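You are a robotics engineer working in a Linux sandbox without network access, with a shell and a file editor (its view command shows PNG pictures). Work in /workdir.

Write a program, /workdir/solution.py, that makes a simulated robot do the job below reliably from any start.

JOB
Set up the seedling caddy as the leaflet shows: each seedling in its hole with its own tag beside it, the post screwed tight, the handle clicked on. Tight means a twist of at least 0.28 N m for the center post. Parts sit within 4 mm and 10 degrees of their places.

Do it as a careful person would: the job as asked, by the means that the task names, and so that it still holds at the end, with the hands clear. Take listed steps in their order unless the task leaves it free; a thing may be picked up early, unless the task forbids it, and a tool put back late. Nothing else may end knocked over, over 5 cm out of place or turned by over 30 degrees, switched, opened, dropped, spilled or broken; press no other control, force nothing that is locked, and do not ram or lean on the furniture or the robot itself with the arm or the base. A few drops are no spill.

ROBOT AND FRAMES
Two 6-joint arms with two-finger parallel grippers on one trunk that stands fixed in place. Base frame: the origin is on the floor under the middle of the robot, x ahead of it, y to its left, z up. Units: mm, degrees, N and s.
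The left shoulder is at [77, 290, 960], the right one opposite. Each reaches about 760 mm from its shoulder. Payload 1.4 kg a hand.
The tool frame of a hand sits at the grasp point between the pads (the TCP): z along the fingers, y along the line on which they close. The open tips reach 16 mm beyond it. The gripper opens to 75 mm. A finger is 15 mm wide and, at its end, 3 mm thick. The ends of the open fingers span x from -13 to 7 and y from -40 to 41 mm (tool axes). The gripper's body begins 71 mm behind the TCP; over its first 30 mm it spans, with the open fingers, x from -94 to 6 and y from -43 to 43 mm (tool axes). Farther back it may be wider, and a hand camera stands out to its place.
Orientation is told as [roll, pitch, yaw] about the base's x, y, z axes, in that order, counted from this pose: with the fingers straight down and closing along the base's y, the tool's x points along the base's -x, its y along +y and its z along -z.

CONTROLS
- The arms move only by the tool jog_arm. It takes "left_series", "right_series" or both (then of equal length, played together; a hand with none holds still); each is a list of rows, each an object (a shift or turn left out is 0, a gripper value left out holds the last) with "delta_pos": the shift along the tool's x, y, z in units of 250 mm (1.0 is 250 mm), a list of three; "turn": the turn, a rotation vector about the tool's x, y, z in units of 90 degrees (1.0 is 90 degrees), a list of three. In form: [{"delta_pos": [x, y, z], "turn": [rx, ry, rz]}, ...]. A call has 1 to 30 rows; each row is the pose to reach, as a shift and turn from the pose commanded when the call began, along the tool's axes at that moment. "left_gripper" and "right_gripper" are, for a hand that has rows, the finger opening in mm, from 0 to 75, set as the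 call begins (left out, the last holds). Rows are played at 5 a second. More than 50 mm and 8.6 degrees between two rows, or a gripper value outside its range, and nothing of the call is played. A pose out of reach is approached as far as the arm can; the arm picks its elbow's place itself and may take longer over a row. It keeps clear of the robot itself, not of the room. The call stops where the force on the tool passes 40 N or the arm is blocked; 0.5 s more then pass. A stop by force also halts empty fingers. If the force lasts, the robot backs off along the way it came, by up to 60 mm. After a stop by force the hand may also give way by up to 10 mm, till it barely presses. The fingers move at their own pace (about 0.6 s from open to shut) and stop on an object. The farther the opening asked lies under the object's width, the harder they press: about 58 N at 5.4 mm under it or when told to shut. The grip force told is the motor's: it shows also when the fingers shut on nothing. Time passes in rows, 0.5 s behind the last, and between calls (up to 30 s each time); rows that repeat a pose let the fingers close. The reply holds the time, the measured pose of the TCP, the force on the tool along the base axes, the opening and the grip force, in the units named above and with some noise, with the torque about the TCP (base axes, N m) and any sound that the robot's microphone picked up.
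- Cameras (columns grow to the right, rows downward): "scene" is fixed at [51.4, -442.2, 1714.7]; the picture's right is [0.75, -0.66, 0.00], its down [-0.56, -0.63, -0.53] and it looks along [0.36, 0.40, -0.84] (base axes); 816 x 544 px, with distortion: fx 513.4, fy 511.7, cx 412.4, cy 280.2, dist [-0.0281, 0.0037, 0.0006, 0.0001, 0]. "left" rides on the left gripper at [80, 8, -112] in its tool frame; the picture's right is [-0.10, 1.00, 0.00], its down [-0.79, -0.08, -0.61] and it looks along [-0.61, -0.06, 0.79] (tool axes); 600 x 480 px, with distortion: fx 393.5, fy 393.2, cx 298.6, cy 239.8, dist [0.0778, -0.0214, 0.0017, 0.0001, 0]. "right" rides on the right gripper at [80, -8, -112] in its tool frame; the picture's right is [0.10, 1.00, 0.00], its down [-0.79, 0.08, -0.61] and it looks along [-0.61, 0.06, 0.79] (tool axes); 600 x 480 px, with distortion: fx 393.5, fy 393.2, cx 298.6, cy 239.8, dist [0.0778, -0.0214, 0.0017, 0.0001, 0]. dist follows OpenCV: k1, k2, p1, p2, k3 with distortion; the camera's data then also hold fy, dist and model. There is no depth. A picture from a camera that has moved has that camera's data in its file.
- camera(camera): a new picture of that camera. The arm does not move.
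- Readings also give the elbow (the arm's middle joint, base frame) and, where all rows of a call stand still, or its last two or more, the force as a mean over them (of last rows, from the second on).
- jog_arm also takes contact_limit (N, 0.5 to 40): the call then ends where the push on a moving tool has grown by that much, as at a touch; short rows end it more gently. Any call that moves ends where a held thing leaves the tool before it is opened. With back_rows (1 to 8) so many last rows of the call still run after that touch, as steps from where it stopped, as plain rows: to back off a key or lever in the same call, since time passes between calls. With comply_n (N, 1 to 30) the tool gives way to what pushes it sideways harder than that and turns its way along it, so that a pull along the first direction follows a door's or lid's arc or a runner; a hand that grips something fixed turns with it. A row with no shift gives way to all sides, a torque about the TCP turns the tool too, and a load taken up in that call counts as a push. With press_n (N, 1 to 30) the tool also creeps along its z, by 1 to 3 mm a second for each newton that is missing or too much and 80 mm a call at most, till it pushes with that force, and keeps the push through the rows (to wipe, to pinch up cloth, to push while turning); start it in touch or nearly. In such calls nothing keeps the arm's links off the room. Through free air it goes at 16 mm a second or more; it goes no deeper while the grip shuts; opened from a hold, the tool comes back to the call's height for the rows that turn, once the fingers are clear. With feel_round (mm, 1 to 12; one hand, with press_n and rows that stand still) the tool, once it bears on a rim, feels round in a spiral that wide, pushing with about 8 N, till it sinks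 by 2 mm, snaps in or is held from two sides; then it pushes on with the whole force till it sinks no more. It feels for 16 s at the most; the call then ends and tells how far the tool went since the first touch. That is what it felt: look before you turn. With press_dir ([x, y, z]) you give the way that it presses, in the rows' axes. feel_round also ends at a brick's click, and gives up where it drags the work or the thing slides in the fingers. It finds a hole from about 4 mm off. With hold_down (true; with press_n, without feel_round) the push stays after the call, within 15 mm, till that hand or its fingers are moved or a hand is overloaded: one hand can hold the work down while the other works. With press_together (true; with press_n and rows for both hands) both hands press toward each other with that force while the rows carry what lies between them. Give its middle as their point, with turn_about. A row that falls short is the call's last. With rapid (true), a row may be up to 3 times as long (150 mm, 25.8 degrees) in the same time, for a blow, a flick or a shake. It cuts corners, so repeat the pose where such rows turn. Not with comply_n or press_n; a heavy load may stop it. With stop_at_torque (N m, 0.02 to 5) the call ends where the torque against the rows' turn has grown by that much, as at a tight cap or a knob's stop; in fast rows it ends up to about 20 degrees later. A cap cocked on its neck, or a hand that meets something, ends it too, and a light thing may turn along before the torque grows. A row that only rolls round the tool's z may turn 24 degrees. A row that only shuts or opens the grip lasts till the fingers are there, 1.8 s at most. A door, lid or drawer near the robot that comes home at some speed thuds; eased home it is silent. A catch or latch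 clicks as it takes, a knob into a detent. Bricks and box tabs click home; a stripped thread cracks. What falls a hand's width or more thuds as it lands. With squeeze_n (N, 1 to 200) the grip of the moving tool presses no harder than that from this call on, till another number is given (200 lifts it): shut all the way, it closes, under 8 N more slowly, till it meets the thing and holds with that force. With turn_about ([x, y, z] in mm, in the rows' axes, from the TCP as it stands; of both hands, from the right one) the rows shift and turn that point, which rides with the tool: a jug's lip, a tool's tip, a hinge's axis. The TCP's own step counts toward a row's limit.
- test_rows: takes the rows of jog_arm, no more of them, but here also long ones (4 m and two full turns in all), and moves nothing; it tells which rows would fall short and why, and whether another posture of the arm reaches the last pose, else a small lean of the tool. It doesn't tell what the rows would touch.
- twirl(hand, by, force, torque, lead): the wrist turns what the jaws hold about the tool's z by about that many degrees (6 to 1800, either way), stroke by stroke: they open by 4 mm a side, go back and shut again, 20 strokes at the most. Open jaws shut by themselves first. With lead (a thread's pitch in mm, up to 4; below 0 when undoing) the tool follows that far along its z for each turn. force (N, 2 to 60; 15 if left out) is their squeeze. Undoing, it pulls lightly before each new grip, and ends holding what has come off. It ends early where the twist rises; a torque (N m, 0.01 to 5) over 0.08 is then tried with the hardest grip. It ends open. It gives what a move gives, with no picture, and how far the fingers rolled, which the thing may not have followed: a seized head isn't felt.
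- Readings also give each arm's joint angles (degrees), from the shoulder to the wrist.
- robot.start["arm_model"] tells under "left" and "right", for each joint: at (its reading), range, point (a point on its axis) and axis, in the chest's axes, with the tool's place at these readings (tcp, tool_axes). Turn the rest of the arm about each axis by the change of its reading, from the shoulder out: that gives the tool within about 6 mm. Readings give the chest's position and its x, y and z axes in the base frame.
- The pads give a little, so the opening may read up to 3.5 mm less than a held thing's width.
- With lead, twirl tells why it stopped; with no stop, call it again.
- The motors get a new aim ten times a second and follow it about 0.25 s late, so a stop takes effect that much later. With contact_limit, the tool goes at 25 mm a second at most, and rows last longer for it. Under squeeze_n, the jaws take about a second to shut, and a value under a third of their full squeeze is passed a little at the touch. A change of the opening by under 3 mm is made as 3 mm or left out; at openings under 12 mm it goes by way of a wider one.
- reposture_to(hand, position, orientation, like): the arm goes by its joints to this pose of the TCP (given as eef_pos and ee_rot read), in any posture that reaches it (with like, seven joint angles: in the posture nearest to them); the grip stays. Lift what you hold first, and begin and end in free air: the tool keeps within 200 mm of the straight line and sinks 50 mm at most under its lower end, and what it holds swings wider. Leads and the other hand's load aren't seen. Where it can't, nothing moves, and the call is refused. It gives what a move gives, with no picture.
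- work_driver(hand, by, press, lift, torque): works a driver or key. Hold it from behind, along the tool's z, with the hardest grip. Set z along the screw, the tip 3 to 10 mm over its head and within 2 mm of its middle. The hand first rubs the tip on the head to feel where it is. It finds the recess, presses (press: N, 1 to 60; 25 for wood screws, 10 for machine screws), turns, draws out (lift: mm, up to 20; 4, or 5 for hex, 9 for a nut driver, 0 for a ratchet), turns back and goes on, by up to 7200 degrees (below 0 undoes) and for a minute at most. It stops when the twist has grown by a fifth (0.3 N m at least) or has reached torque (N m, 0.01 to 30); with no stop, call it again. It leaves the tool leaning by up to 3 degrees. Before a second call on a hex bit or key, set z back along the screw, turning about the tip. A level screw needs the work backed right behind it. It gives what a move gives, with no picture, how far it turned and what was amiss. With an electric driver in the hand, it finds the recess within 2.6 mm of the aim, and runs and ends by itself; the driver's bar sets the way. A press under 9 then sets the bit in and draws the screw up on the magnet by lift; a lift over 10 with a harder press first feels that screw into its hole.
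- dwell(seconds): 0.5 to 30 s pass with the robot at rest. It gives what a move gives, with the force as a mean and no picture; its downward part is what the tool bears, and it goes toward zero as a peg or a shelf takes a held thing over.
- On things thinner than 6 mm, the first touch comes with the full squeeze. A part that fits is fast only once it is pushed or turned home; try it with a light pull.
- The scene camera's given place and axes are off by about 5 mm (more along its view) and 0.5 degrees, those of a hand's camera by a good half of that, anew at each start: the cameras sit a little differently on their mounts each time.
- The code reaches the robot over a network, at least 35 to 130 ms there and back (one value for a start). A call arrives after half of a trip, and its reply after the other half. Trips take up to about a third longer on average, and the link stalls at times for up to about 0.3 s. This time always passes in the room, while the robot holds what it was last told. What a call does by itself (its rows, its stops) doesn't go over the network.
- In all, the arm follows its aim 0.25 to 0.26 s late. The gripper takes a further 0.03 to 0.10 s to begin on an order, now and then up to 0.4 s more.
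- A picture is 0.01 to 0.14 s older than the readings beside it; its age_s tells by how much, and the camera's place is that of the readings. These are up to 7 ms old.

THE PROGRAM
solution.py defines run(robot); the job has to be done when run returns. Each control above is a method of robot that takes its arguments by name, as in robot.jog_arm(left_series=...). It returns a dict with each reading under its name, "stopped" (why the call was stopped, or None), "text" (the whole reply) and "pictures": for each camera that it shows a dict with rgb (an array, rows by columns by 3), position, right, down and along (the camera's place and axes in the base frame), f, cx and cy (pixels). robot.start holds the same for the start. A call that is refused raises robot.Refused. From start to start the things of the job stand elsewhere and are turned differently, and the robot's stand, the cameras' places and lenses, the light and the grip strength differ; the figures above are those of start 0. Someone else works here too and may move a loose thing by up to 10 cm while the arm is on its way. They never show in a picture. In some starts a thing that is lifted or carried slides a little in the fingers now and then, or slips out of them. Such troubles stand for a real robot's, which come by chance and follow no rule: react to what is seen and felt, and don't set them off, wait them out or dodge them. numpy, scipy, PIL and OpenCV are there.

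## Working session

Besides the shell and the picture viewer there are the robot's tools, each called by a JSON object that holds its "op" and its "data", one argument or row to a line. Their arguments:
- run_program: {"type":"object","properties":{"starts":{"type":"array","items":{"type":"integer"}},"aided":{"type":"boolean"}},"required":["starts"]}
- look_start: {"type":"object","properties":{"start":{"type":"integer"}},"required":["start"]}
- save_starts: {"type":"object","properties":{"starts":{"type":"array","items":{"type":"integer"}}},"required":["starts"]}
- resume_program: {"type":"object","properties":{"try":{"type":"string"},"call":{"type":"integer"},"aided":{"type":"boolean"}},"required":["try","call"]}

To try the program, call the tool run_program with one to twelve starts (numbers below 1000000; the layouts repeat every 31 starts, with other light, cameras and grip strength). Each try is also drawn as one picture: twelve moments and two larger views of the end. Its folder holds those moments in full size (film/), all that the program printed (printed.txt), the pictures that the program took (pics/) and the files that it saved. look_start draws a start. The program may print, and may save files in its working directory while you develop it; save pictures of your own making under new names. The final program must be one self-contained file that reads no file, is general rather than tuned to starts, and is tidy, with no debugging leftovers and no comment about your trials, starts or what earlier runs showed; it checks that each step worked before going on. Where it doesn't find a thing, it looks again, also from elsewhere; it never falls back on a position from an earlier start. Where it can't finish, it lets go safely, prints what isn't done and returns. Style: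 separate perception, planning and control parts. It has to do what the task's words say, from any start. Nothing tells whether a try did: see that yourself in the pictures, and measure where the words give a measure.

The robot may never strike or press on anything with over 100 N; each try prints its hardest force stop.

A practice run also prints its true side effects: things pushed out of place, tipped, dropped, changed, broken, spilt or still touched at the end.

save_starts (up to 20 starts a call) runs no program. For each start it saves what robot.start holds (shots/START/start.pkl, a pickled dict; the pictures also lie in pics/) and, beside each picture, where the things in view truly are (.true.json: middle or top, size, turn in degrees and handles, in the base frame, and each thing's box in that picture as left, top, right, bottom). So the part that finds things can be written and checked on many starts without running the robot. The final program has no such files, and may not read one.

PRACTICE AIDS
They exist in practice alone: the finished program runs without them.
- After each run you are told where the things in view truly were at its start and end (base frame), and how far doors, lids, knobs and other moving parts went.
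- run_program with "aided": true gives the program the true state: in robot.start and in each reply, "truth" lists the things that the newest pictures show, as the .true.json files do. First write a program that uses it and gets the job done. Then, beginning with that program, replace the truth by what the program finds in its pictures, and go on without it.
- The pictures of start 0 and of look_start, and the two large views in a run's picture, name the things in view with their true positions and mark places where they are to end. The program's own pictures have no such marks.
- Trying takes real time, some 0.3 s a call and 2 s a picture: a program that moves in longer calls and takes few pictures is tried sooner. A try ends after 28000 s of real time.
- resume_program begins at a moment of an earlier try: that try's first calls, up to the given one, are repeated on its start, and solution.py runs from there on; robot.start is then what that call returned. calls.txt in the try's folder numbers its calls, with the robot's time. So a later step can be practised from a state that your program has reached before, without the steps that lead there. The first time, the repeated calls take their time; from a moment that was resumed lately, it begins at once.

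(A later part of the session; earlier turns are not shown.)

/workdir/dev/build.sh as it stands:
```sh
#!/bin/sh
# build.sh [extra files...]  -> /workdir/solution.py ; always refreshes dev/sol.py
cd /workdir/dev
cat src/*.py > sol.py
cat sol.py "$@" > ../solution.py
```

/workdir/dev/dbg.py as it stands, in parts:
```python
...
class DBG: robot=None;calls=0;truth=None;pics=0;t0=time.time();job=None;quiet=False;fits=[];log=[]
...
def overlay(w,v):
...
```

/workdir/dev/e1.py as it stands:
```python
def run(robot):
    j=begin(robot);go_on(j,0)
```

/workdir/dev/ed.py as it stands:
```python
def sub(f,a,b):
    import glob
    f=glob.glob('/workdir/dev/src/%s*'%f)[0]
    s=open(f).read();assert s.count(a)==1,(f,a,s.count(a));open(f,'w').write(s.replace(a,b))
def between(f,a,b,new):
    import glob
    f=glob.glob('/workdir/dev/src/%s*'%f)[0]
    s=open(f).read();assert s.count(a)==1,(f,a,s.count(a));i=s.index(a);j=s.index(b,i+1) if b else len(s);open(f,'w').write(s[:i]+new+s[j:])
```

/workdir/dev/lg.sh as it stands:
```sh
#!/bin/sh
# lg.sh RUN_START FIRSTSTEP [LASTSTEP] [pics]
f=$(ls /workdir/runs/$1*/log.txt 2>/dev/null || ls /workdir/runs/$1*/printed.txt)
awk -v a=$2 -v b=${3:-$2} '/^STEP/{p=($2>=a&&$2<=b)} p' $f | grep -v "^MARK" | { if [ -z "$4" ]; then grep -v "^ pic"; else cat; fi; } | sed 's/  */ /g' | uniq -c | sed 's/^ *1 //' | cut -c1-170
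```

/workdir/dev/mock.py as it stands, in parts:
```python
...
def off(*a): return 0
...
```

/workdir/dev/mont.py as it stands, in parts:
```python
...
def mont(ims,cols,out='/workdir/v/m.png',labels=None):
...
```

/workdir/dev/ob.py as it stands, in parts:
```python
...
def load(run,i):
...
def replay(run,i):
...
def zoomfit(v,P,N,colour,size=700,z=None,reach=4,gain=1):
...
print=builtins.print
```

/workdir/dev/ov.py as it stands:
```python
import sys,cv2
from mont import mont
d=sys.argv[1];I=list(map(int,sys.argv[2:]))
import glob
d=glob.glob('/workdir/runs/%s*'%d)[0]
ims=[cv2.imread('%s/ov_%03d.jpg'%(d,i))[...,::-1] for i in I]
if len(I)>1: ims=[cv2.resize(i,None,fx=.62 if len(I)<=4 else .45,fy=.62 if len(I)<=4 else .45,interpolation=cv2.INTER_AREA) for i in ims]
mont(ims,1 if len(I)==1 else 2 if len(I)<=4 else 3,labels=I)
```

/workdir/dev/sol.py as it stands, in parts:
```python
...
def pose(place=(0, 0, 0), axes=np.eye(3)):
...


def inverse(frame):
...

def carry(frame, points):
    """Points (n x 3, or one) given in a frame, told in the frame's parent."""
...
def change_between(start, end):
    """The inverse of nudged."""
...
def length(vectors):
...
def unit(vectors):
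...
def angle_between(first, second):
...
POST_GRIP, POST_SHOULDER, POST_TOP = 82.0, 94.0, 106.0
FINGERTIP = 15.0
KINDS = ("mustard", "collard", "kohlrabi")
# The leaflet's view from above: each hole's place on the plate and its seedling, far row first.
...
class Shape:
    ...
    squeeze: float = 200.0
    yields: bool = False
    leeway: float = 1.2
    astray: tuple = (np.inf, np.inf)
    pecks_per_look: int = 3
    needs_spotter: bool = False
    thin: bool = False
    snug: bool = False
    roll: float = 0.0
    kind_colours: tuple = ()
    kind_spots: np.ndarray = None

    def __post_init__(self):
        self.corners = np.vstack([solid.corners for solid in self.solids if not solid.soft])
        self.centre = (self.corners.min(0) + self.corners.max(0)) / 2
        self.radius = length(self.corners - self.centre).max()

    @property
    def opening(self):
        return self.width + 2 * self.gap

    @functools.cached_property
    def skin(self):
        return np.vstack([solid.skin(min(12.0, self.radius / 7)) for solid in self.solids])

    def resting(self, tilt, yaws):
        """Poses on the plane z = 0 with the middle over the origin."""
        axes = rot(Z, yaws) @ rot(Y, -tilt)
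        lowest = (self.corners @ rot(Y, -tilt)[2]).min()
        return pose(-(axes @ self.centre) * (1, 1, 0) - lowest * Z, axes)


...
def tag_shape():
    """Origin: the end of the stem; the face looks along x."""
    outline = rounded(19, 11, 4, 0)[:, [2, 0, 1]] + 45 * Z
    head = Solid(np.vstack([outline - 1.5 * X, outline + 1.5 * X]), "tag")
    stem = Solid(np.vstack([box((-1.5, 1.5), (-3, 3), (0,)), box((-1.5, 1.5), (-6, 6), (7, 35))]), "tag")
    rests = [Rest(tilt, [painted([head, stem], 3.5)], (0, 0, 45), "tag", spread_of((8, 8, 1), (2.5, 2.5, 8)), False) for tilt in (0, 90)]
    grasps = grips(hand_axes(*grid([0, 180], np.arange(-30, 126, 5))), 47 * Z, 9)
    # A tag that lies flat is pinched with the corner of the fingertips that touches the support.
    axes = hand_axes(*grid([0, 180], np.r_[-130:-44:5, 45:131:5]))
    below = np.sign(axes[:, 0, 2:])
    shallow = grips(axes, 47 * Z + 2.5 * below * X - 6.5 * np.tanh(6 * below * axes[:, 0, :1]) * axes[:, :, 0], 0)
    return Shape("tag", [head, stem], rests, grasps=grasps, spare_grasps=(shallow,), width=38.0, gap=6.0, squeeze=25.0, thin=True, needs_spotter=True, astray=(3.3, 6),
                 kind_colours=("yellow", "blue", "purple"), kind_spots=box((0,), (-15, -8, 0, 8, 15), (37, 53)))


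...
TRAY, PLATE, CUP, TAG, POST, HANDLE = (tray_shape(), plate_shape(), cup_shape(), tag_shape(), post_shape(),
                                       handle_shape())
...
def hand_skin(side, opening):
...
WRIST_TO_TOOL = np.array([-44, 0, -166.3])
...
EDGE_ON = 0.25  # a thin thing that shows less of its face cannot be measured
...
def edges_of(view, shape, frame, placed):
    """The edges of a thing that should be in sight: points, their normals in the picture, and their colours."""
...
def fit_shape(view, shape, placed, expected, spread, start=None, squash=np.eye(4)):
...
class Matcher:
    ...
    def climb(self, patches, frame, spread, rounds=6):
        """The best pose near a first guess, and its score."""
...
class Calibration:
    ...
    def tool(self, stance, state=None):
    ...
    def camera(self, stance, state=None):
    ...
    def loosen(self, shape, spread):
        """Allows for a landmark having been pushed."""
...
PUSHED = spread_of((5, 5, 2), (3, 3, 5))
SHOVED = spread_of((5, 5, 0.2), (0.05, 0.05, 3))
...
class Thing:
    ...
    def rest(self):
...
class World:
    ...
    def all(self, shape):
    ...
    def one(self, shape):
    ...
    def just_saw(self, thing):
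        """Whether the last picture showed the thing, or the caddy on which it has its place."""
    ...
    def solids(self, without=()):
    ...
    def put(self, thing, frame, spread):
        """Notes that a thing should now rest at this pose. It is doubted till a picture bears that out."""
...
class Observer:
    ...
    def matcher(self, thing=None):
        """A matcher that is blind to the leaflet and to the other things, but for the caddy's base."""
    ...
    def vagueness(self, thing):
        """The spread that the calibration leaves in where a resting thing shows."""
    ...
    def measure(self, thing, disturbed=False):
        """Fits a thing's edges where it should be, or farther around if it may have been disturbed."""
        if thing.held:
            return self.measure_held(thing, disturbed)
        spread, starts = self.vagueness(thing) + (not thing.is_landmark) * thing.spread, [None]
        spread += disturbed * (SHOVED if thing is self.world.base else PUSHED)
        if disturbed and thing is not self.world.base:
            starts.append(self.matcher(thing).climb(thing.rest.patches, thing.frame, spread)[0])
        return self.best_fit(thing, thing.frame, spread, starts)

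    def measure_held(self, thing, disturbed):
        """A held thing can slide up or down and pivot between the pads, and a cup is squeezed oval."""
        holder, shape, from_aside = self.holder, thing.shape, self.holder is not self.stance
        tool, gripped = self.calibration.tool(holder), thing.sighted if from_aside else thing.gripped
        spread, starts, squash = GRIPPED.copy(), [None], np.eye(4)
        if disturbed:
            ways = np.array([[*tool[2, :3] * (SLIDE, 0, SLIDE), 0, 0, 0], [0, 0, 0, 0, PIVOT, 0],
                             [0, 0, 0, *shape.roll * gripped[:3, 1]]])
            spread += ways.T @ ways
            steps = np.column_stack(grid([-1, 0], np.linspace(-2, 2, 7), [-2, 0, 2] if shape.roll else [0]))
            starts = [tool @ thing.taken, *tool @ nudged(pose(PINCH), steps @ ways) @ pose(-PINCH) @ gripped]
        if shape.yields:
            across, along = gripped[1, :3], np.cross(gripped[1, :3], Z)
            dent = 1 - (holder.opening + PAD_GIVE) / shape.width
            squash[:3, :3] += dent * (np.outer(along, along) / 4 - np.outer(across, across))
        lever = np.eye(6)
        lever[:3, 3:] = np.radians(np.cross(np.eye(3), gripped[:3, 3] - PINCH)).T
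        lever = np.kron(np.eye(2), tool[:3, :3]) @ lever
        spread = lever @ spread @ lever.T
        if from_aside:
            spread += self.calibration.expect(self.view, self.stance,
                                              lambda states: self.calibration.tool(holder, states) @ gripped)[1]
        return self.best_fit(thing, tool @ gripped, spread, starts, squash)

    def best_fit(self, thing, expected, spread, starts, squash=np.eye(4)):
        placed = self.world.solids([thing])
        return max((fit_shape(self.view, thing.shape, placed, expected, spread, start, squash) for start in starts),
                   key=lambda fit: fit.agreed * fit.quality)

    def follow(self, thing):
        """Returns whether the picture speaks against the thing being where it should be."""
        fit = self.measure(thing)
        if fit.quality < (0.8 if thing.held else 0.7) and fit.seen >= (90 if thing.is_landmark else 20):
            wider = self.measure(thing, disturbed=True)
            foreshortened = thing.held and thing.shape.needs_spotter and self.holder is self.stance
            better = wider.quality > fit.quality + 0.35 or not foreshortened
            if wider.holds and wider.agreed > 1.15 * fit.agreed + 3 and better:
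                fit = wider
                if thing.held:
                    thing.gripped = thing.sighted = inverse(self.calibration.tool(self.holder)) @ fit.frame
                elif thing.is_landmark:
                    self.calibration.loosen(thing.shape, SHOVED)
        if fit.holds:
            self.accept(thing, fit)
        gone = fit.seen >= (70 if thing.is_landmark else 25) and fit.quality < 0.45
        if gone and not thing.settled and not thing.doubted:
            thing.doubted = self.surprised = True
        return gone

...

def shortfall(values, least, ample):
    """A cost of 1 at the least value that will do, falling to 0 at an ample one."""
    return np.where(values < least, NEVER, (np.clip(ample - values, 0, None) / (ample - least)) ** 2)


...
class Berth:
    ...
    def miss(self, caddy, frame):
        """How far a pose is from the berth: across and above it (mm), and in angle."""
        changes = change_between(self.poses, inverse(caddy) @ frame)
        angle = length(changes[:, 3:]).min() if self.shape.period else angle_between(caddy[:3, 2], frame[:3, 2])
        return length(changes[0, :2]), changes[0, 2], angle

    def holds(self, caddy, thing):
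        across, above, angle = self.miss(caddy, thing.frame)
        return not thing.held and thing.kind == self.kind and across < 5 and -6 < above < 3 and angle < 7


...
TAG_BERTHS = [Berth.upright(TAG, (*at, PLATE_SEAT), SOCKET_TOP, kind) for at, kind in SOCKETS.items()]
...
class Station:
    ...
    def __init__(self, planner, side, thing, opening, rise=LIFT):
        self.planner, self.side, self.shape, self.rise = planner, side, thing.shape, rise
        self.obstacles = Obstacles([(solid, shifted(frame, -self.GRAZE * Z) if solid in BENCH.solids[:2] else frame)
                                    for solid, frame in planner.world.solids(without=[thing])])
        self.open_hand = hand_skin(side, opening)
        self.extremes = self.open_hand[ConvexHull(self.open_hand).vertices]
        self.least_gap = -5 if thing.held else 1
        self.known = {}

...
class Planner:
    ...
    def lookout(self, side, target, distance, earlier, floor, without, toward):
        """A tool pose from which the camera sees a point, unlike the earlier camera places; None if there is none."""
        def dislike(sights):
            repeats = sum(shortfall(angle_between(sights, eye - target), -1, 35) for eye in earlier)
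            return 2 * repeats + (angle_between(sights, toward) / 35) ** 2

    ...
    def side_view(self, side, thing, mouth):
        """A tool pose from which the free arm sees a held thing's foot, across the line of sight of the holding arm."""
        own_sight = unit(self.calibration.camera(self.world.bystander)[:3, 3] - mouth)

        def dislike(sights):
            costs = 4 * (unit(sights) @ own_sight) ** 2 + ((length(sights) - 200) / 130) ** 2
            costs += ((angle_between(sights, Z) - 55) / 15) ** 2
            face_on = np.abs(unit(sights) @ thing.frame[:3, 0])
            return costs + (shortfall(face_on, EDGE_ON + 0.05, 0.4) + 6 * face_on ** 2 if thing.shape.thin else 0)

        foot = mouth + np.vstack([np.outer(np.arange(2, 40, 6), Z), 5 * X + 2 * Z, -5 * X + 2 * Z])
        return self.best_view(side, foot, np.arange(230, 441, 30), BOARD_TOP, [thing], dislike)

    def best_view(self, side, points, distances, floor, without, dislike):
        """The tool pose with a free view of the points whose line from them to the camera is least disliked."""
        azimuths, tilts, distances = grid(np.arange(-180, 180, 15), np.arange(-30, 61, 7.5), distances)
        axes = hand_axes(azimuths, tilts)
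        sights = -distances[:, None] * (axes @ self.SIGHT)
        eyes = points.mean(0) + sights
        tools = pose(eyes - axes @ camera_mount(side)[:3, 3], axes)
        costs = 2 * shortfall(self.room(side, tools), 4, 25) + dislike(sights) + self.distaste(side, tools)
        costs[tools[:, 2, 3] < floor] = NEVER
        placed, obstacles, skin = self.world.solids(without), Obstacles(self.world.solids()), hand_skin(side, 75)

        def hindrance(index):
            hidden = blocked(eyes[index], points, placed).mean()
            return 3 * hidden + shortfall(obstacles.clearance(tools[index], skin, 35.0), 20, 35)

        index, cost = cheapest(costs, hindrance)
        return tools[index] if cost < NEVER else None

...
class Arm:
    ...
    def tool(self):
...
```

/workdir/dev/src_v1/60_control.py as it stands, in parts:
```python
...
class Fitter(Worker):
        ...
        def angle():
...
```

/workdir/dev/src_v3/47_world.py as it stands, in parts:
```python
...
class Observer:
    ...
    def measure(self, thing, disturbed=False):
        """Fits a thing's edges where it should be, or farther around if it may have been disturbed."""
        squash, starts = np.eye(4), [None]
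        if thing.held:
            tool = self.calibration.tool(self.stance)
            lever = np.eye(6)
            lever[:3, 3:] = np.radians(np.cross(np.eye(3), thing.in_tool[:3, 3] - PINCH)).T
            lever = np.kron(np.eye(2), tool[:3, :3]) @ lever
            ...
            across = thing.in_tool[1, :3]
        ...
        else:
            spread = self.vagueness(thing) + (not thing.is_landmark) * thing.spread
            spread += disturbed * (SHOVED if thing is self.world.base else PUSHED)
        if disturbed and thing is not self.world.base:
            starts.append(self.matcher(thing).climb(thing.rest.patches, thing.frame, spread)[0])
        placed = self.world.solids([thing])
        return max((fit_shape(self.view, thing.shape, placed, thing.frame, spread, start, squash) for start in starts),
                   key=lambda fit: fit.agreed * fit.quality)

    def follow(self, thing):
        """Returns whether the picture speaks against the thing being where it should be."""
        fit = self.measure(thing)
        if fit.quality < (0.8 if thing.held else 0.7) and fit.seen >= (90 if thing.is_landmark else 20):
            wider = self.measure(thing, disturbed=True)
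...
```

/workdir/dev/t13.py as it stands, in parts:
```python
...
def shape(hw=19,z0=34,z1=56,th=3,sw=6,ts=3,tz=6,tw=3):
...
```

```bash
cd /workdir/runs; for d in 039_*; do echo "== $d $(grep -c 'peck' $d/log.txt) pecks $(grep -c wiggled $d/log.txt) wig"; grep -E "Trouble|FAILED|   ! " $d/log.txt | grep -v "torque grew\|'snap'" | uniq -c | cut -c1-200; done; cd ../dev; ./lg.sh 039_start176 1 1 pics | head -30
```

```text
== 039_start156 27 pecks 1 wig
      1    ! SHORT 427 ['right hand out of reach, approached as far as the arm can: row 24 (row 24: the arm would meet the other arm; short by 20.0 mm and 5.0 degrees)']
      1 Trouble: the right arm stopped: it cannot get there
== 039_start157 26 pecks 1 wig
      1    ! SHORT 484 ['left hand out of reach, approached as far as the arm can: row 3 (row 3: the arm would meet the other arm; short by 7.0 mm and 1.0 degrees)']
      1 Trouble: the left arm stopped: it cannot get there
      1    ! SHORT 493 ['right hand out of reach, approached as far as the arm can: row 24 (row 24: the arm would meet the other arm; short by 17.0 mm and 4.0 degrees)']
      1 Trouble: the right arm stopped: it cannot get there
      1    ! SHORT 502 ['right hand out of reach, approached as far as the arm can: row 23 (row 23: the arm would meet the other arm; short by 3.0 mm and 1.0 degrees)']
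      1 Trouble: the right arm stopped: it cannot get there
      1    ! SHORT 530 ['left hand out of reach, approached as far as the arm can: row 8 (row 8: the arm would meet the other arm; short by 5.0 mm and 0.0 degrees)']
      1 Trouble: the left arm stopped: it cannot get there
== 039_start159 21 pecks 1 wig
== 039_start162 18 pecks 1 wig
== 039_start164 20 pecks 1 wig
== 039_start165 23 pecks 1 wig
== 039_start167 22 pecks 1 wig
      1 Trouble: the mustard tag has slid in the fingers
     10 Trouble: there is no way to bring the mustard tag to its place
      1 FAILED check the caddy
== 039_start169 22 pecks 3 wig
      1    ! SHORT 414 ['right hand out of reach, approached as far as the arm can: row 27 (row 27: the arm would meet the other arm; short by 3.0 mm and 1.0 degrees)']
      1 Trouble: the right arm stopped: it cannot get there
== 039_start172 21 pecks 1 wig
      1    ! SHORT 407 ['right hand out of reach, approached as far as the arm can: row 24 (row 24: the arm would meet the other arm; short by 19.0 mm and 5.0 degrees)']
      1 Trouble: the right arm stopped: it cannot get there
      1    ! SHORT 416 ['right hand out of reach, approached as far as the arm can: row 24 (row 24: the arm would meet the other arm; short by 12.0 mm and 3.0 degrees)']
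      1 Trouble: the right arm stopped: it cannot get there
== 039_start176 0 pecks 0 wig
      1    ! 47 stopped in row 8 (left hand): the held thing left the tool; the commanded pose is now the measured one {}
      1 Trouble: the left arm stopped: stopped in row 8 (left hand): the held thing left the tool; the commanded pose is now the measured one
      2 Trouble: the fingers missed the plate
      1 Trouble: the plate is not where it was
      6 Trouble: the fingers missed the plate
      1 FAILED lay the plate on the tray
== 039_start179 25 pecks 1 wig
      1 Trouble: the collard tag has slid in the fingers
== 039_start183 24 pecks 1 wig
STEP 1 lay the plate on the tray t=88 real 70
 pic 16 c38 L 0.1s 16 TrPl | tr:136/136 pl:42/42 
 pic 17 c41 L 0.1s 16 Pl | pl:253/258 
PLAN t=98 plate L cost 0.0 tilt 0>0 az -50>136 [ 0. 0. 30.] 
 before plate seen [ 30.22 284.81 10.7 ] yaw -0.0 tilt 0.1 true [ 30. 285. 14.] yaw -90.0 tilt 0 err [ 0.22 -0.18 0.2 ]
 pic 18 c46 L 0.1s 16 Pl | pl:163/168 
 width 23.0 54.5 [ 0.47 -0. 0.89 -0.06 0.24 -0.11]
 held plate seen [ 29.2 285.24 41.74] yaw 0.1 tilt 0.0 true [ 30. 285. 45.] yaw -90.0 tilt 0 err [-0.8 0.24 0.24]
 ! 47 stopped in row 8 (left hand): the held thing left the tool; the commanded pose is now the measured one {}
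Trouble: the left arm stopped: stopped in row 8 (left hand): the held thing left the tool; the commanded pose is now the measured one
 pic 19 c53 L 0.3s 16 TrPl | tr:81/123 tr:81/123 pl:49/265 pl:207/303 
 pic 20 c55 L 0.2s 16 TrSeTa | tr:119/127 
 pic 21 c59 L 0.2s 16 Pl | pl:189/253 
PLAN t=133 plate L cost 0.0 tilt 2>5 az -55>-99 [ 0. 0. 30.] 
 before plate seen [ 38.42 138.82 32.58] yaw 0.7 tilt 6.5 true [ 37. 219. 28.] yaw -89.0 tilt 6 err [ 1.41 -79.79 8.06]
Trouble: the fingers missed the plate
 pic 22 c67 L 0.3s 16 TrPl | tr:69/73 pl:198/298 pl:197/298 
 pic 23 c69 L 0.1s 16 TrPl | tr:88/90 pl:48/68 
 pic 24 c73 L 0.2s 16 TrPl | tr:39/42 pl:156/225 pl:158/225 
PLAN t=162 plate L cost 0.0 tilt 3>5 az -44>-109 [ 0. 0. 30.] 
 before plate seen [ 38.3 138.93 32.8 ] yaw 0.7 tilt 6.5 true [ 37. 219. 28.] yaw -89.0 tilt 6 err [ 1.29 -79.67 8.27]
Trouble: the fingers missed the plate
 pic 25 c81 L 0.3s 16 TrPl | tr:70/73 pl:191/295 pl:195/295 
 pic 26 c83 L 0.4s 16 Tr | tr:79/87 pl:63/122 pl:66/125 
 pic 27 c86 L 0.3s 16 | pl:132/224 pl:108/221 
Trouble: the plate is not where it was
 pic 28 c92 L 0.6s 16 TrPl | tr:70/72 pl:195/293 pl:194/293 
 pic 29 c94 L 0.2s 16 TrSeSe | tr:113/118 pl:3/46 
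 pic 30 c97 L 0.2s 16 TrSePlSe | tr:47/48 pl:156/209 
PLAN t=204 plate L cost 0.1 tilt 11>5 az -70>-50 [ 0. 0. 30.] 
```

```bash
cd /workdir/runs; for s in 156 157 169 172; do awk '/^STEP/{st=$2} /^PLAN/{pl=$0} /SHORT/{print FILENAME, st, $3, $4, pl}' 039_start$s/log.txt | cut -c1-150; done; cd ../dev; ./lg.sh 039_start167 19 19 pics | cut -c1-190 | head -14; ./lg.sh 039_start167 15 15 pics | cut -c1-190 | head;  grep -h -B12 "slid in the fingers" ../runs/039_start167/log.txt ../runs/039_start179/log.txt | grep -v "^MARK" | sed 's/  */ /g' | cut -c1-150
```

```text
039_start156/log.txt 16 427 ['right PLAN t=876 post L cost 2.6 tilt 33>55 az -26>45 [ 0.   0.  53.5] 
039_start157/log.txt 16 484 ['left PLAN t=1011 post L cost 1.6 tilt 36>50 az -77>46 [ 0.   0.  53.5] 
039_start157/log.txt 16 493 ['right PLAN t=1011 post L cost 1.6 tilt 36>50 az -77>46 [ 0.   0.  53.5] 
039_start157/log.txt 16 502 ['right PLAN t=1011 post L cost 1.6 tilt 36>50 az -77>46 [ 0.   0.  53.5] 
039_start157/log.txt 16 530 ['left PLAN t=1011 post L cost 1.6 tilt 36>50 az -77>46 [ 0.   0.  53.5] 
039_start169/log.txt 16 414 ['right PLAN t=883 post L cost 1.5 tilt 41>45 az -29>60 [ 0.   0.  53.5] 
039_start172/log.txt 16 407 ['right PLAN t=822 post L cost 1.8 tilt 27>60 az -100>30 [ 0.   0.  53.5] 
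039_start172/log.txt 16 416 ['right PLAN t=822 post L cost 1.8 tilt 27>60 az -100>30 [ 0.   0.  53.5] 
STEP 19 check the caddy t=1413 real 1657
 pic 150 c665 L 0.7s 16 PoPlSeSeSeSeSeSeTaTaTaTaTaHa | pl:117/129 po:18/30 po:20/32 ta:46/81 DOUBT collard tag
 pic 151 c667 L 0.4s 16 PoPlSeSeSeSeSeSeTaTaHa | pl:162/174 
 pic 152 c669 L 0.5s 16 PoPlSeSeSeSeSeSeTaTaTaTaHa | pl:120/144 po:0/13 ta:31/63 ta:30/65 
Trouble: there is no way to bring the mustard tag to its place
 pic 153 c675 L 0.8s 16 PoPlSeSeSeSeSeSeTaTaTaTaTaHa | pl:116/132 po:18/29 po:18/28 DOUBT collard tag
 pic 154 c677 L 0.4s 16 PoPlSeSeSeSeSeSeTaTaHa | pl:161/180 
 pic 155 c679 L 0.7s 16 PoPlSeSeSeSeSeSeTaTaTaTaHa | pl:123/135 ta:32/55 ta:33/57 ta:37/54 
Trouble: there is no way to bring the mustard tag to its place
 pic 156 c685 L 0.7s 16 PoPlSeSeSeSeSeSeTaTaTaTaTaHa | pl:118/127 po:18/29 DOUBT collard tag
 pic 157 c687 L 0.5s 16 PoPlSeSeSeSeSeSeTaTaHa | pl:164/180 
 pic 158 c689 L 0.6s 16 PoPlSeSeSeSeSeSeTaTaTaTaHa | pl:115/134 po:1/13 ta:32/62 ta:31/56 
Trouble: there is no way to bring the mustard tag to its place
 pic 159 c695 L 0.8s 16 PoPlSeSeSeSeSeSeTaTaTaTaTaHa | pl:114/124 po:17/27 po:18/27 DOUBT collard tag
STEP 15 check the seedlings and tags t=926 real 1068
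 pic 112 c450 R 0.5s 16 PoPlSeSeSeSeSeSeTaTaTaTaTa | pl:156/171 DOUBT mustard tag
 pic 113 c452 R 0.5s 16 PlSeSeSeSeSeSeTaTaTaTaTaTa | pl:161/173 
 pic 114 c454 R 0.7s 16 PoPlSeSeSeSeSeSeTaTaTaHa | pl:159/177 
STEP 9 set a mustard tag t=451 real 452
 pic 52 c223 L 0.4s 16 PlSeSeSeSeSeSeTaTaTaTaTa | pl:91/96 
PLAN t=467 mustard tag L cost 1.6 tilt 43>40 az -0>-2 [85. 80. 30.] 
 before mustard tag seen [-155.03 -191.15 0.36] yaw -0.4 tilt 3.0 true [-155. -190. 28.] yaw -90.0 tilt 0 err [-1.48 -1.01 0.32]
 pic 53 c231 L 0.8s 16 PlSeSeSeSeSeSeTaTaTaTa | pl:85/92 ta:47/68 ta:44/67 
 width 37.4 22.6 [-5.55 1.47 -1.59 -1.89 -1.51 1.41]
 held mustard tag seen [-154.2 -188.34 34.88] yaw -0.4 tilt 4.8 true [-155. -190. 62.] yaw -90.0 tilt 2 err [-1.13 0.37 0.79]
 pic 54 c233 L 1.4s 16 PlSeSeSeSeSeSeTa | pl:21/24 se:33/52 se:28/50 ta:51/65 ta:50/66 
 pic 55 c236 R 0.4s 16 PoPlSeSeSeSeSeSeTaHa | pl:126/144 ta:19/21 
 spotted mustard tag seen [43.06 79.39 49.92] yaw -2.0 tilt 1.0 true [44. 79. 77.] yaw -92.0 tilt 3 err [-0.47 0.32 0.92]
 hover [0.45 0.66 7.77]
Trouble: the mustard tag has slid in the fingers
--
 before collard tag seen [-104.64 -190.39 -0.21] yaw 0.7 tilt 0.2 true [-105. -190. 28.] yaw -90.0 tilt 0 err [ 0.48 -0.39 -0.21]
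 pic 93 c384 L 0.4s 16 PlSeSeSeSeSeSeTaTaTaTaTaTa | pl:68/70 ta:89/89 
 width 37.6 21.3 [ 4.34 3.28 1.73 -2.92 0.14 2.66]
 held collard tag seen [-107.48 -185.22 28. ] yaw 0.6 tilt 4.4 true [-108. -187. 57.] yaw -90.0 tilt 5 err [ 0.75 -0.36 -1.08]
 pic 94 c386 L 0.7s 16 PlSeSeSeSeSeSeTaTaTaTa | pl:129/144 ta:39/39 
 pic 95 c389 R 0.4s 16 PoPlHaSeSeSeSeSeSeTaTaTaTa | pl:133/149 ta:47/48 
 spotted collard tag seen [-151.56 82.91 47.98] yaw 0.1 tilt 0.3 true [-151. 84. 76.] yaw -91.0 tilt 0 err [-0.52 -1.23 -0.02]
 hover [-2.35 0.77 6.15]
 peck [0. 0.] [ 4.06 -0.19] -0.23967917204277 [-3.7, 1.1, 7.8]
 pic 96 c394 R 0.5s 16 PoPlHaSeSeSeSeSeSeTaTaTaTa | pl:127/148 ta:48/48 
 spotted collard tag seen [-148.44 82.06 42.67] yaw -0.6 tilt 3.1 true [-146. 83. 70.] yaw -92.0 tilt 3 err [-0.94 -0.82 0.63]
 seen [ 0.74 -0.11] -0.8435255065614911
Trouble: the collard tag has slid in the fingers
```

```bash
cd /workdir/dev; cat > t55.py <<'E'
from ob import *
import builtins
ims=[];L=[]
for k in (150,152,155):
    w,v,o=replay('039_start167',k)
    for t,f in DBG.fits:
        if t.shape is TAG and f.seen>12 and f.quality<.8:
            im=zoomfit(v,*edges_of(v,t.shape,f.frame,w.solids([t])),size=330,gain=1.2,reach=2);c=np.zeros((340,340,3),np.uint8);c[:im.shape[0],:im.shape[1]]=im[:340,:340];ims.append(c);L.append('%d %d/%d'%(k,f.agreed,f.seen))
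    for t in w.all(TAG):
        builtins.print(k,t.name,w.just_saw(t),np.round(min((b.miss(w.caddy,t.frame) for b in TAG_BERTHS)),1))
for k in (19,21):
    w,v,o=replay('039_start176',k);im=overlay(w,v)[:760];ims.append(cv2.resize(im,(536,340))[:,100:440]);L.append(str(k))
mont(ims,4,labels=L)
E
python3 t55.py | grep mustard
```

```text
150 mustard tag True [ 1.4 -1.4  6.4]
150 mustard tag True [ 4.5 -1.1 10.3]Traceback (most recent call last):
  File "/workdir/dev/t55.py", line 8, in <module>
    im=zoomfit(v,*edges_of(v,t.shape,f.frame,w.solids([t])),size=330,gain=1.2,reach=2);c=np.zeros((340,340,3),np.uint8);c[:im.shape[0],:im.shape[1]]=im[:340,:340];ims.append(c);L.append('%d %d/%d'%(k,f.agreed,f.seen))
  File "/workdir/dev/ob.py", line 13, in zoomfit
    u=v.pixels(P);lo=np.maximum(u.min(0)-12,0).astype(int);hi=np.minimum(u.max(0)+12,v.size).astype(int)
                                ~~~~~^^^
    return umr_minimum(a, axis, None, out, keepdims, initial, where)
ValueError: zero-size array to reduction operation minimum which has no identity
```

View /workdir/v/m.png

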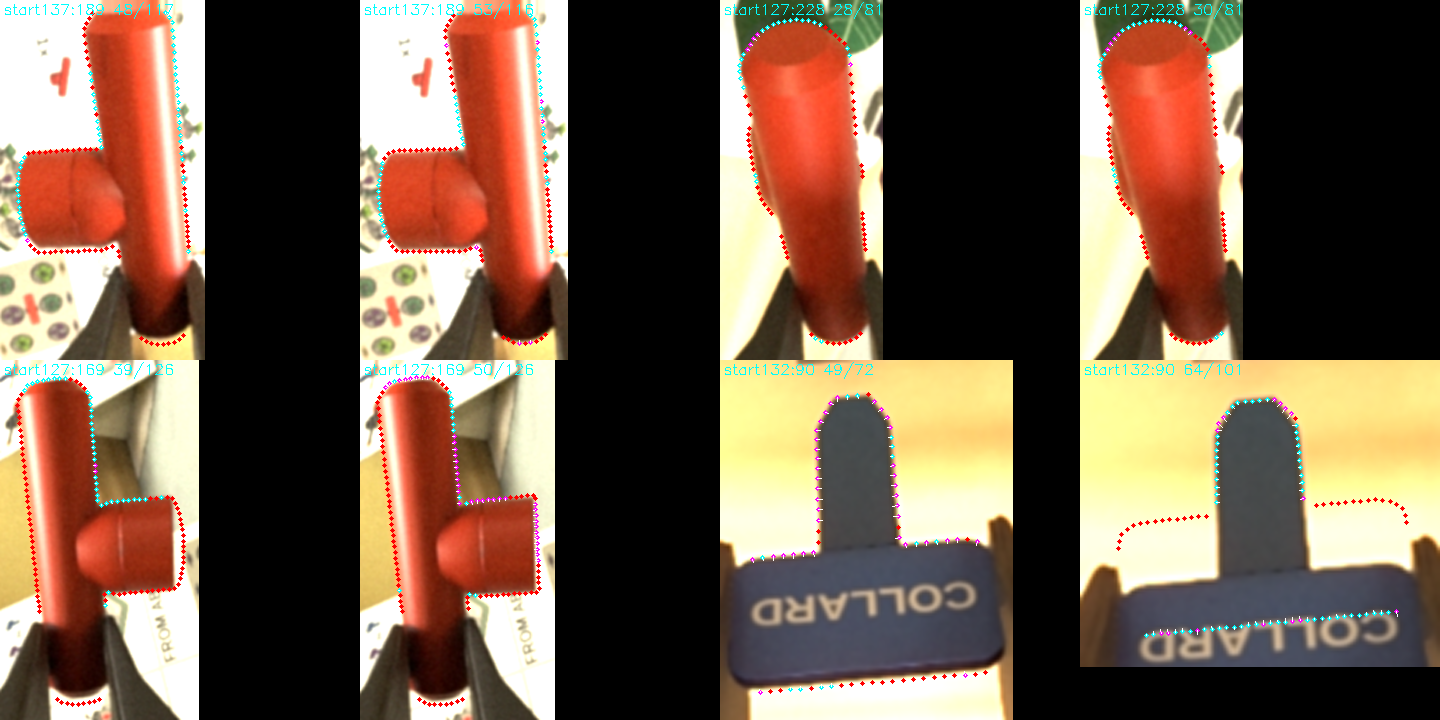

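```bash
cd /workdir/dev; cat > t55.py <<'E'
from ob import *
import builtins
last=None
for k in range(100,156):
    w,pic,st=load('039_start167',k)
    r=[]
    for b in (TAG_BERTHS[0],TAG_BERTHS[5]):
        t=min(w.all(TAG),key=lambda t:b.miss(w.caddy,t.frame)[0]);c=min(change_between(b.poses,inverse(w.caddy)@t.frame),key=length)
        r.append(np.round(c).astype(int).tolist())
    if r!=last: builtins.print(k,r,np.sqrt(np.diag(t.spread)).round(1))
    last=r
E
python3 t55.py | cut -c1-110; grep -E "^STEP 1[6-9]" -A1 ../runs/039_start167/log.txt | cut -c1-60
```

```text
100 [[0, -1, 0, 0, -1, 0], [-2, 80, 16, 0, 0, 0]] [1.8 1.6 0.9 1.3 1.4 1.6]
101 [[0, 0, 0, 0, -1, -1], [-1, 81, 12, 0, 0, 0]] [1.8 1.6 0.9 1.3 1.4 1.6]
102 [[0, -1, -1, 0, -1, -1], [1, 79, 5, 0, 0, 0]] [1.8 1.6 0.9 1.3 1.4 1.6]
103 [[0, -1, -1, 0, -1, -1], [0, 80, 0, 0, 0, 0]] [2.  2.  1.5 2.  2.  3. ]
104 [[0, -1, -1, 0, -1, -1], [0, 81, 0, 0, 0, 1]] [1.7 1.5 0.9 1.3 1.4 1.6]
105 [[0, 0, -1, 0, -1, -1], [0, 80, 0, 0, 0, 0]] [1.6 1.8 0.9 1.4 1.4 1.7]
108 [[0, 0, -1, 0, -1, -1], [0, 0, 19, 0, 0, 0]] [1.7 1.6 0.9 1.3 1.4 1.5]
109 [[0, 0, -1, 0, -1, -1], [0, 0, 7, 0, 0, 0]] [1.7 1.6 0.9 1.3 1.4 1.5]
110 [[0, 0, -1, 0, -1, -1], [0, 0, 0, 0, 0, 0]] [2.  2.  1.5 2.  2.  3. ]
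111 [[0, 0, -1, 0, -1, -1], [0, 1, 0, 1, 1, 0]] [1.7 1.5 0.9 1.3 1.4 1.5]
113 [[0, -1, -1, 0, -1, -1], [0, 1, 0, 1, 1, 0]] [1.6 1.8 0.9 1.4 1.3 1.6]
114 [[0, -1, -1, 0, -1, -1], [-1, 1, 0, -1, -1, 0]] [1.8 1.7 0.9 1.4 1.4 1.8]
115 [[1, -1, -1, 1, -2, 1], [-1, 1, 0, -1, -1, 0]] [1.8 1.7 0.9 1.4 1.4 1.8]
119 [[1, -1, -1, 1, -2, 1], [0, 0, 0, 0, 0, -1]] [1.8 1.7 0.9 1.5 1.5 2. ]
120 [[1, -1, -1, 1, -2, 1], [1, 0, 0, 0, 0, -1]] [1.9 1.8 0.9 1.6 1.6 2.1]
121 [[1, -1, -1, 1, -2, 1], [1, 0, 0, -1, 0, 0]] [1.9 1.8 0.9 1.6 1.6 2.2]
123 [[1, 0, -1, 1, -2, 1], [1, 0, 0, 0, 0, 0]] [2.  1.8 0.9 1.6 1.6 2.3]
124 [[0, 0, -1, 1, -2, 1], [1, 0, 0, 0, 0, 0]] [2.  1.8 0.9 1.6 1.6 2.3]
137 [[0, 0, -1, 1, -2, 0], [1, 0, 0, 0, 0, 0]] [2.  1.8 0.9 1.6 1.6 2.3]
138 [[1, 1, -1, 1, -2, -2], [1, 0, 0, 0, 0, 0]] [2.  1.8 0.9 1.6 1.6 2.3]
139 [[-2, 0, -2, 1, -3, 0], [1, 0, 0, 0, 0, 0]] [2.  1.8 0.9 1.6 1.6 2.3]
142 [[-1, 0, -1, -1, -4, -1], [1, 0, 0, 0, 0, 0]] [2.  1.8 0.9 1.6 1.6 2.3]
147 [[0, -1, -1, -1, -4, 0], [1, 0, 0, 0, 0, 0]] [2.  1.8 0.9 1.6 1.6 2.3]
148 [[0, -3, -2, 0, -6, 1], [1, 0, 0, 0, 0, 0]] [2.  1.8 0.9 1.6 1.6 2.3]
150 [[-1, -1, -2, 0, -6, 0], [1, 0, 0, 0, 0, 0]] [2.  1.8 0.9 1.6 1.6 2.3]
151 [[1, -1, -1, 0, -6, 0], [4, -2, -1, -2, -10, -1]] [1.9 1.7 0.9 1.4 1.4 1.6]
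152 [[1, -1, -1, 0, -7, -1], [4, -2, -1, -2, -10, -1]] [1.9 1.7 0.9 1.4 1.4 1.6]
153 [[1, -1, -1, 0, -7, -1], [3, -1, -1, -1, -9, 0]] [1.7 1.6 0.9 1.4 1.5 1.6]
154 [[2, -1, -1, 0, -7, -1], [4, -1, -1, -2, -10, -1]] [1.7 1.6 0.9 1.4 1.4 1.5]
155 [[2, -1, -1, 0, -8, -1], [4, -1, -1, -2, -10, -1]] [1.7 1.6 0.9 1.4 1.4 1.5]
STEP 16 screw the post tight t=937 real 1078
 pic 115 c458 L 0.1s 16 PoPlSeSeSeSeSeSeTaTaTaTaTaTaHa | pl:
--
STEP 17 put the caddy where it stood t=1272 real 1488
 pic 137 c598 L 0.4s 16 PoPlSeSeSeSeSeSeTaTaTaTaTaTa | pl:55
--
STEP 18 click the handle on t=1311 real 1543
 pic 139 c616 L 0.1s 16 Ha |  
--
STEP 19 check the caddy t=1413 real 1657
 pic 150 c665 L 0.7s 16 PoPlSeSeSeSeSeSeTaTaTaTaTaHa | pl:11
```

```bash
cd /workdir/dev; python3 ov.py 039_start176 19 21 22 25
```

```text
(no output)
```

View /workdir/v/m.png

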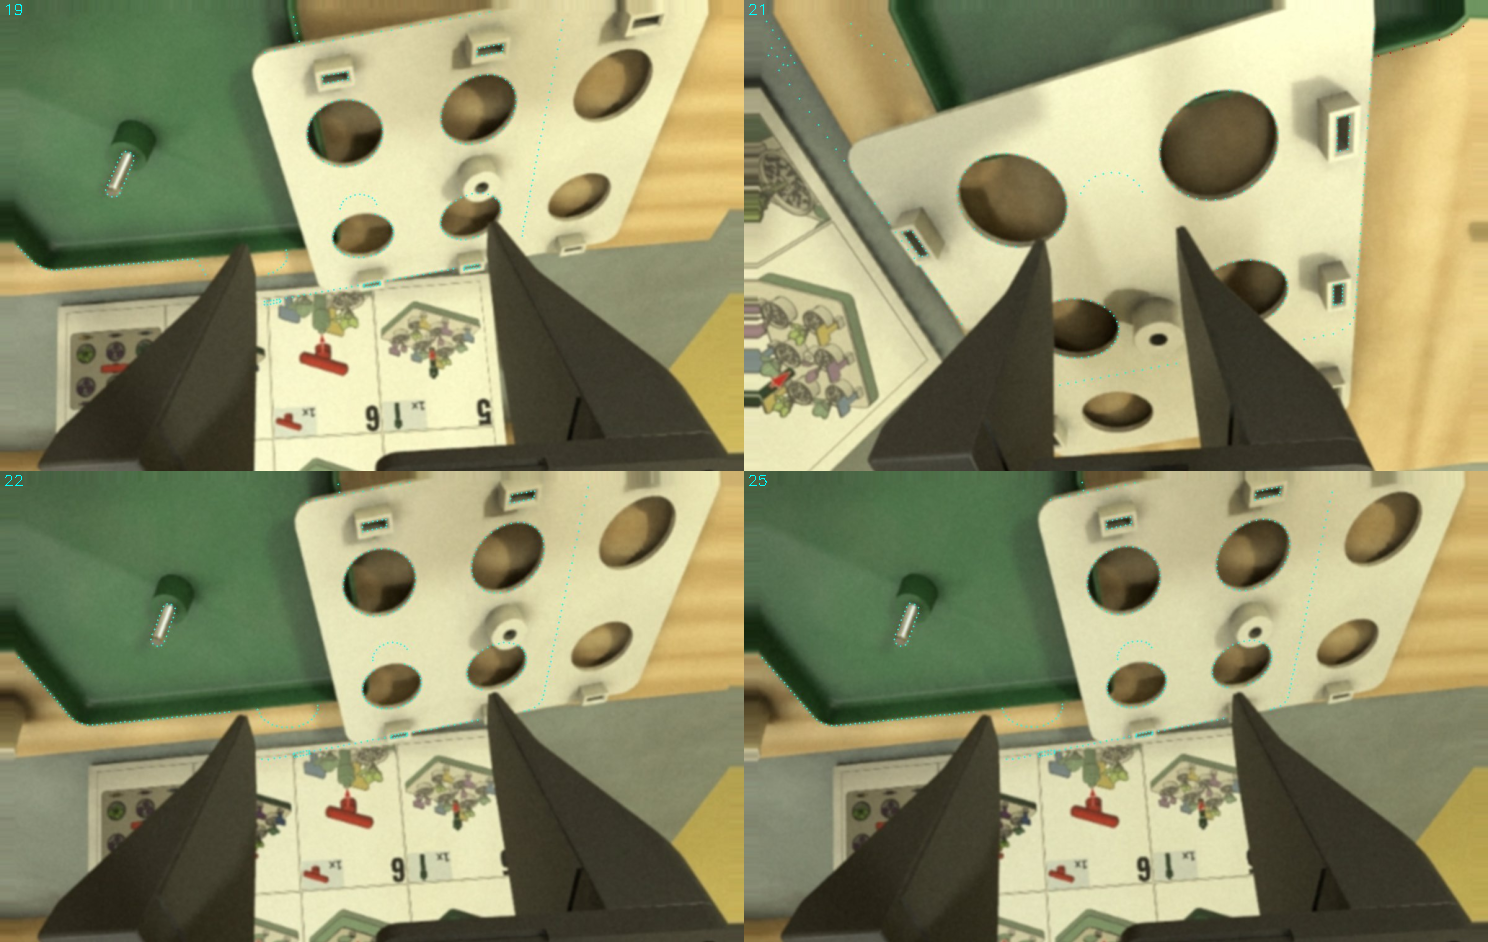

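```bash
cd /workdir/dev; cat > p7.py <<'E'
from ed import *
sub('20_','''FINGERTIP = 15.0
''','''FINGERTIP, HOLE_PITCH = 15.0, 80.0
''')
sub('40_','''    @property
    def holds(self):
''','''    @property
    def merit(self):
        return self.agreed * self.quality

    @property
    def holds(self):
''')
sub('47_','''        return max((fit_shape(self.view, thing.shape, placed, expected, spread, start, squash) for start in starts),
                   key=lambda fit: fit.agreed * fit.quality)
''','''        return max((fit_shape(self.view, thing.shape, placed, expected, spread, start, squash) for start in starts),
                   key=lambda fit: fit.merit)
''')
between('47_','''        spread, starts = self.vagueness(thing) + (not''','    def measure_held','''        spread = self.vagueness(thing) + (not thing.is_landmark) * thing.spread
        if not disturbed or thing is self.world.base:
            return self.best_fit(thing, thing.frame, spread + disturbed * SHOVED)
        spread += PUSHED
        by_colour = self.matcher(thing).climb(thing.rest.patches, thing.frame, spread)[0]
        fits = [self.best_fit(thing, thing.frame, spread, [None, by_colour])]
        if thing.shape is PLATE:
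            # Most of the plate's edges also match when it is taken to be one row of holes off.
            fits += [self.best_fit(thing, fits[0].frame @ pose(rows * HOLE_PITCH * Y), spread) for rows in (-1, 1)]
        return max(fits, key=lambda fit: fit.merit)

''')
sub('47_','def best_fit(self, thing, expected, spread, starts, squash','def best_fit(self, thing, expected, spread, starts=(None,), squash')
sub('47_','''        if fit.quality < (0.8 if thing.held else 0.7) and fit.seen''','''        loose_plate = thing.shape is PLATE and not self.world.covered
        if fit.quality < (0.8 if thing.held or loose_plate else 0.7) and fit.seen''')
sub('47_','''                elif thing.is_landmark:
                    self.calibration.loosen(thing.shape, SHOVED)
''','''                elif loose_plate:
                    self.world.put(thing, fit.frame, PUSHED)
                elif thing.is_landmark:
                    self.calibration.loosen(thing.shape, SHOVED)
''')
# berths
sub('50_','''        """How far a pose is from the berth: across and above it (mm), and in angle."""
        changes = change_between(self.poses, inverse(caddy) @ frame)
''','''        """How far a pose is from the berth: its middle across and above it (mm), and in angle."""
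        changes = change_between(self.poses @ pose(self.shape.centre), inverse(caddy) @ frame @ pose(self.shape.centre))
''')
sub('50_','and -6 < above < 3 and angle < 7','and -6 < above < 3 and angle < self.shape.lean')
sub('20_','''    roll: float = 0.0
''','''    roll: float = 0.0
    lean: float = 7.0
''')
sub('20_','astray=(3.3, 6),','astray=(3.3, 6), lean=13.0,')
# spotter keeps off the wrist
sub('50_','''        def dislike(sights):
            repeats''','''        def dislike(sights, _):
            repeats''')
between('50_','''        own_sight = unit(self.calibration''','''        foot = mouth''','''        own_sight = unit(self.calibration.camera(self.world.bystander)[:3, 3] - mouth)
        wrist = carry(self.calibration.tool(self.world.bystander), WRIST_TO_TOOL)

        def dislike(sights, tools):
            costs = 4 * (unit(sights) @ own_sight) ** 2 + ((length(sights) - 200) / 130) ** 2
            costs += ((angle_between(sights, Z) - 55) / 15) ** 2
            costs += 2 * shortfall(length(carry(tools, extremes(hand_skin(side, 75))) - wrist).min(-1), 100, 150)
            face_on = np.abs(unit(sights) @ thing.frame[:3, 0])
            return costs + (shortfall(face_on, EDGE_ON + 0.05, 0.4) + 6 * face_on ** 2 if thing.shape.thin else 0)

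''')
sub('50_','dislike(sights) + self.distaste','dislike(sights, tools) + self.distaste')
sub('50_','self.extremes = self.open_hand[ConvexHull(self.open_hand).vertices]','self.extremes = extremes(self.open_hand)')
sub('50_','''def shortfall(''','''def extremes(points):
    return points[ConvexHull(points).vertices]


def shortfall(''')
E
PYTHONPATH=. python3 p7.py; ./build.sh dbg.py e1.py; cat > t56.py <<'E'
from ob import *
import builtins
for k in (19,21,22,24,27,30):
    w,v,o=replay('039_start176',k);t=w.one(PLATE)
    builtins.print(k,(inverse(w.bench)@t.frame)[:3,3],t.tilt,t.doubted,[(f.agreed,f.seen) for x,f in DBG.fits if x is t])
E
python3 t56.py; (timeout 500 python3 mock.py 2 7 24 14 > /tmp/m1.txt 2>&1 &  timeout 500 python3 mock.py 1 10 28 4 > /tmp/m2.txt 2>&1; wait); cat /tmp/m1.txt /tmp/m2.txt | cut -c1-200
```

```text
19 [ 37.12 218.01  23.97] 6.500492273604679 False [(49, 265), (397, 417)]
21 [ 37.39 218.42  23.87] 6.559645748721461 False [(189, 253), (289, 302)]
22 [ 37.34 218.58  23.69] 6.475742424454719 False [(198, 298), (373, 387)]
24 [ 38.3  138.93  32.8 ] 6.523588463271254 False [(156, 225), (180, 190)]
27 [ 37.12 218.07  24.02] 6.566378941580315 False [(132, 224), (217, 225)]
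30 [ 38.24 138.73  32.85] 6.4953230111970806 False [(156, 209), (181, 186)]
2 346 9s (354,-119,29) (323,119,22) (415,-119,37) (415,119,37) (384,-119,29) (354,119,29) (323,119,22) (413,-89,22) (352,-104,15) The caddy is set up.
7 359 15s (324,119,30) (324,120,30) (415,-119,37) (415,119,37) (385,119,37) (323,119,22) (324,120,30) (295,-150,37) (352,-104,15) The caddy is set up.
24 343 10s (415,-119,37) (323,119,22) (415,-119,37) (415,119,37) (384,-119,29) (354,119,29) (323,119,22) (413,-89,22) (263,-104,23) The caddy is set up.
14 328 10s (354,-120,29) (415,-119,37) (323,119,22) (323,-120,22) (324,-120,30) (324,-119,30) (323,-119,22) (234,-104,30) (293,-89,22) The caddy is set up.
1 330 12s (354,-119,29) (323,119,22) (415,-119,37) (415,119,37) (354,-119,29) (354,119,29) (323,119,22) (234,-104,30) (322,-89,15) The caddy is set up.
10 350 13s (355,-119,37) (325,119,30) (385,-119,37) (325,119,30) (354,-119,29) (324,-120,30) (354,119,29) (325,119,30) (323,-74,22) Trouble: the hand has no clear way (263,-74,23) The caddy is set up.
28 326 13s (385,-119,37) (415,119,37) (325,119,30) (385,119,37) (354,119,29) (324,119,30) (325,119,30) (294,-89,30) (294,-89,30) The caddy is set up.
4 332 9s (355,-119,37) (325,119,30) (385,-119,37) (325,119,30) (354,-119,29) (324,-120,30) (354,119,29) (325,119,30) (295,-119,37) (263,-74,23) The caddy is set up.
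```

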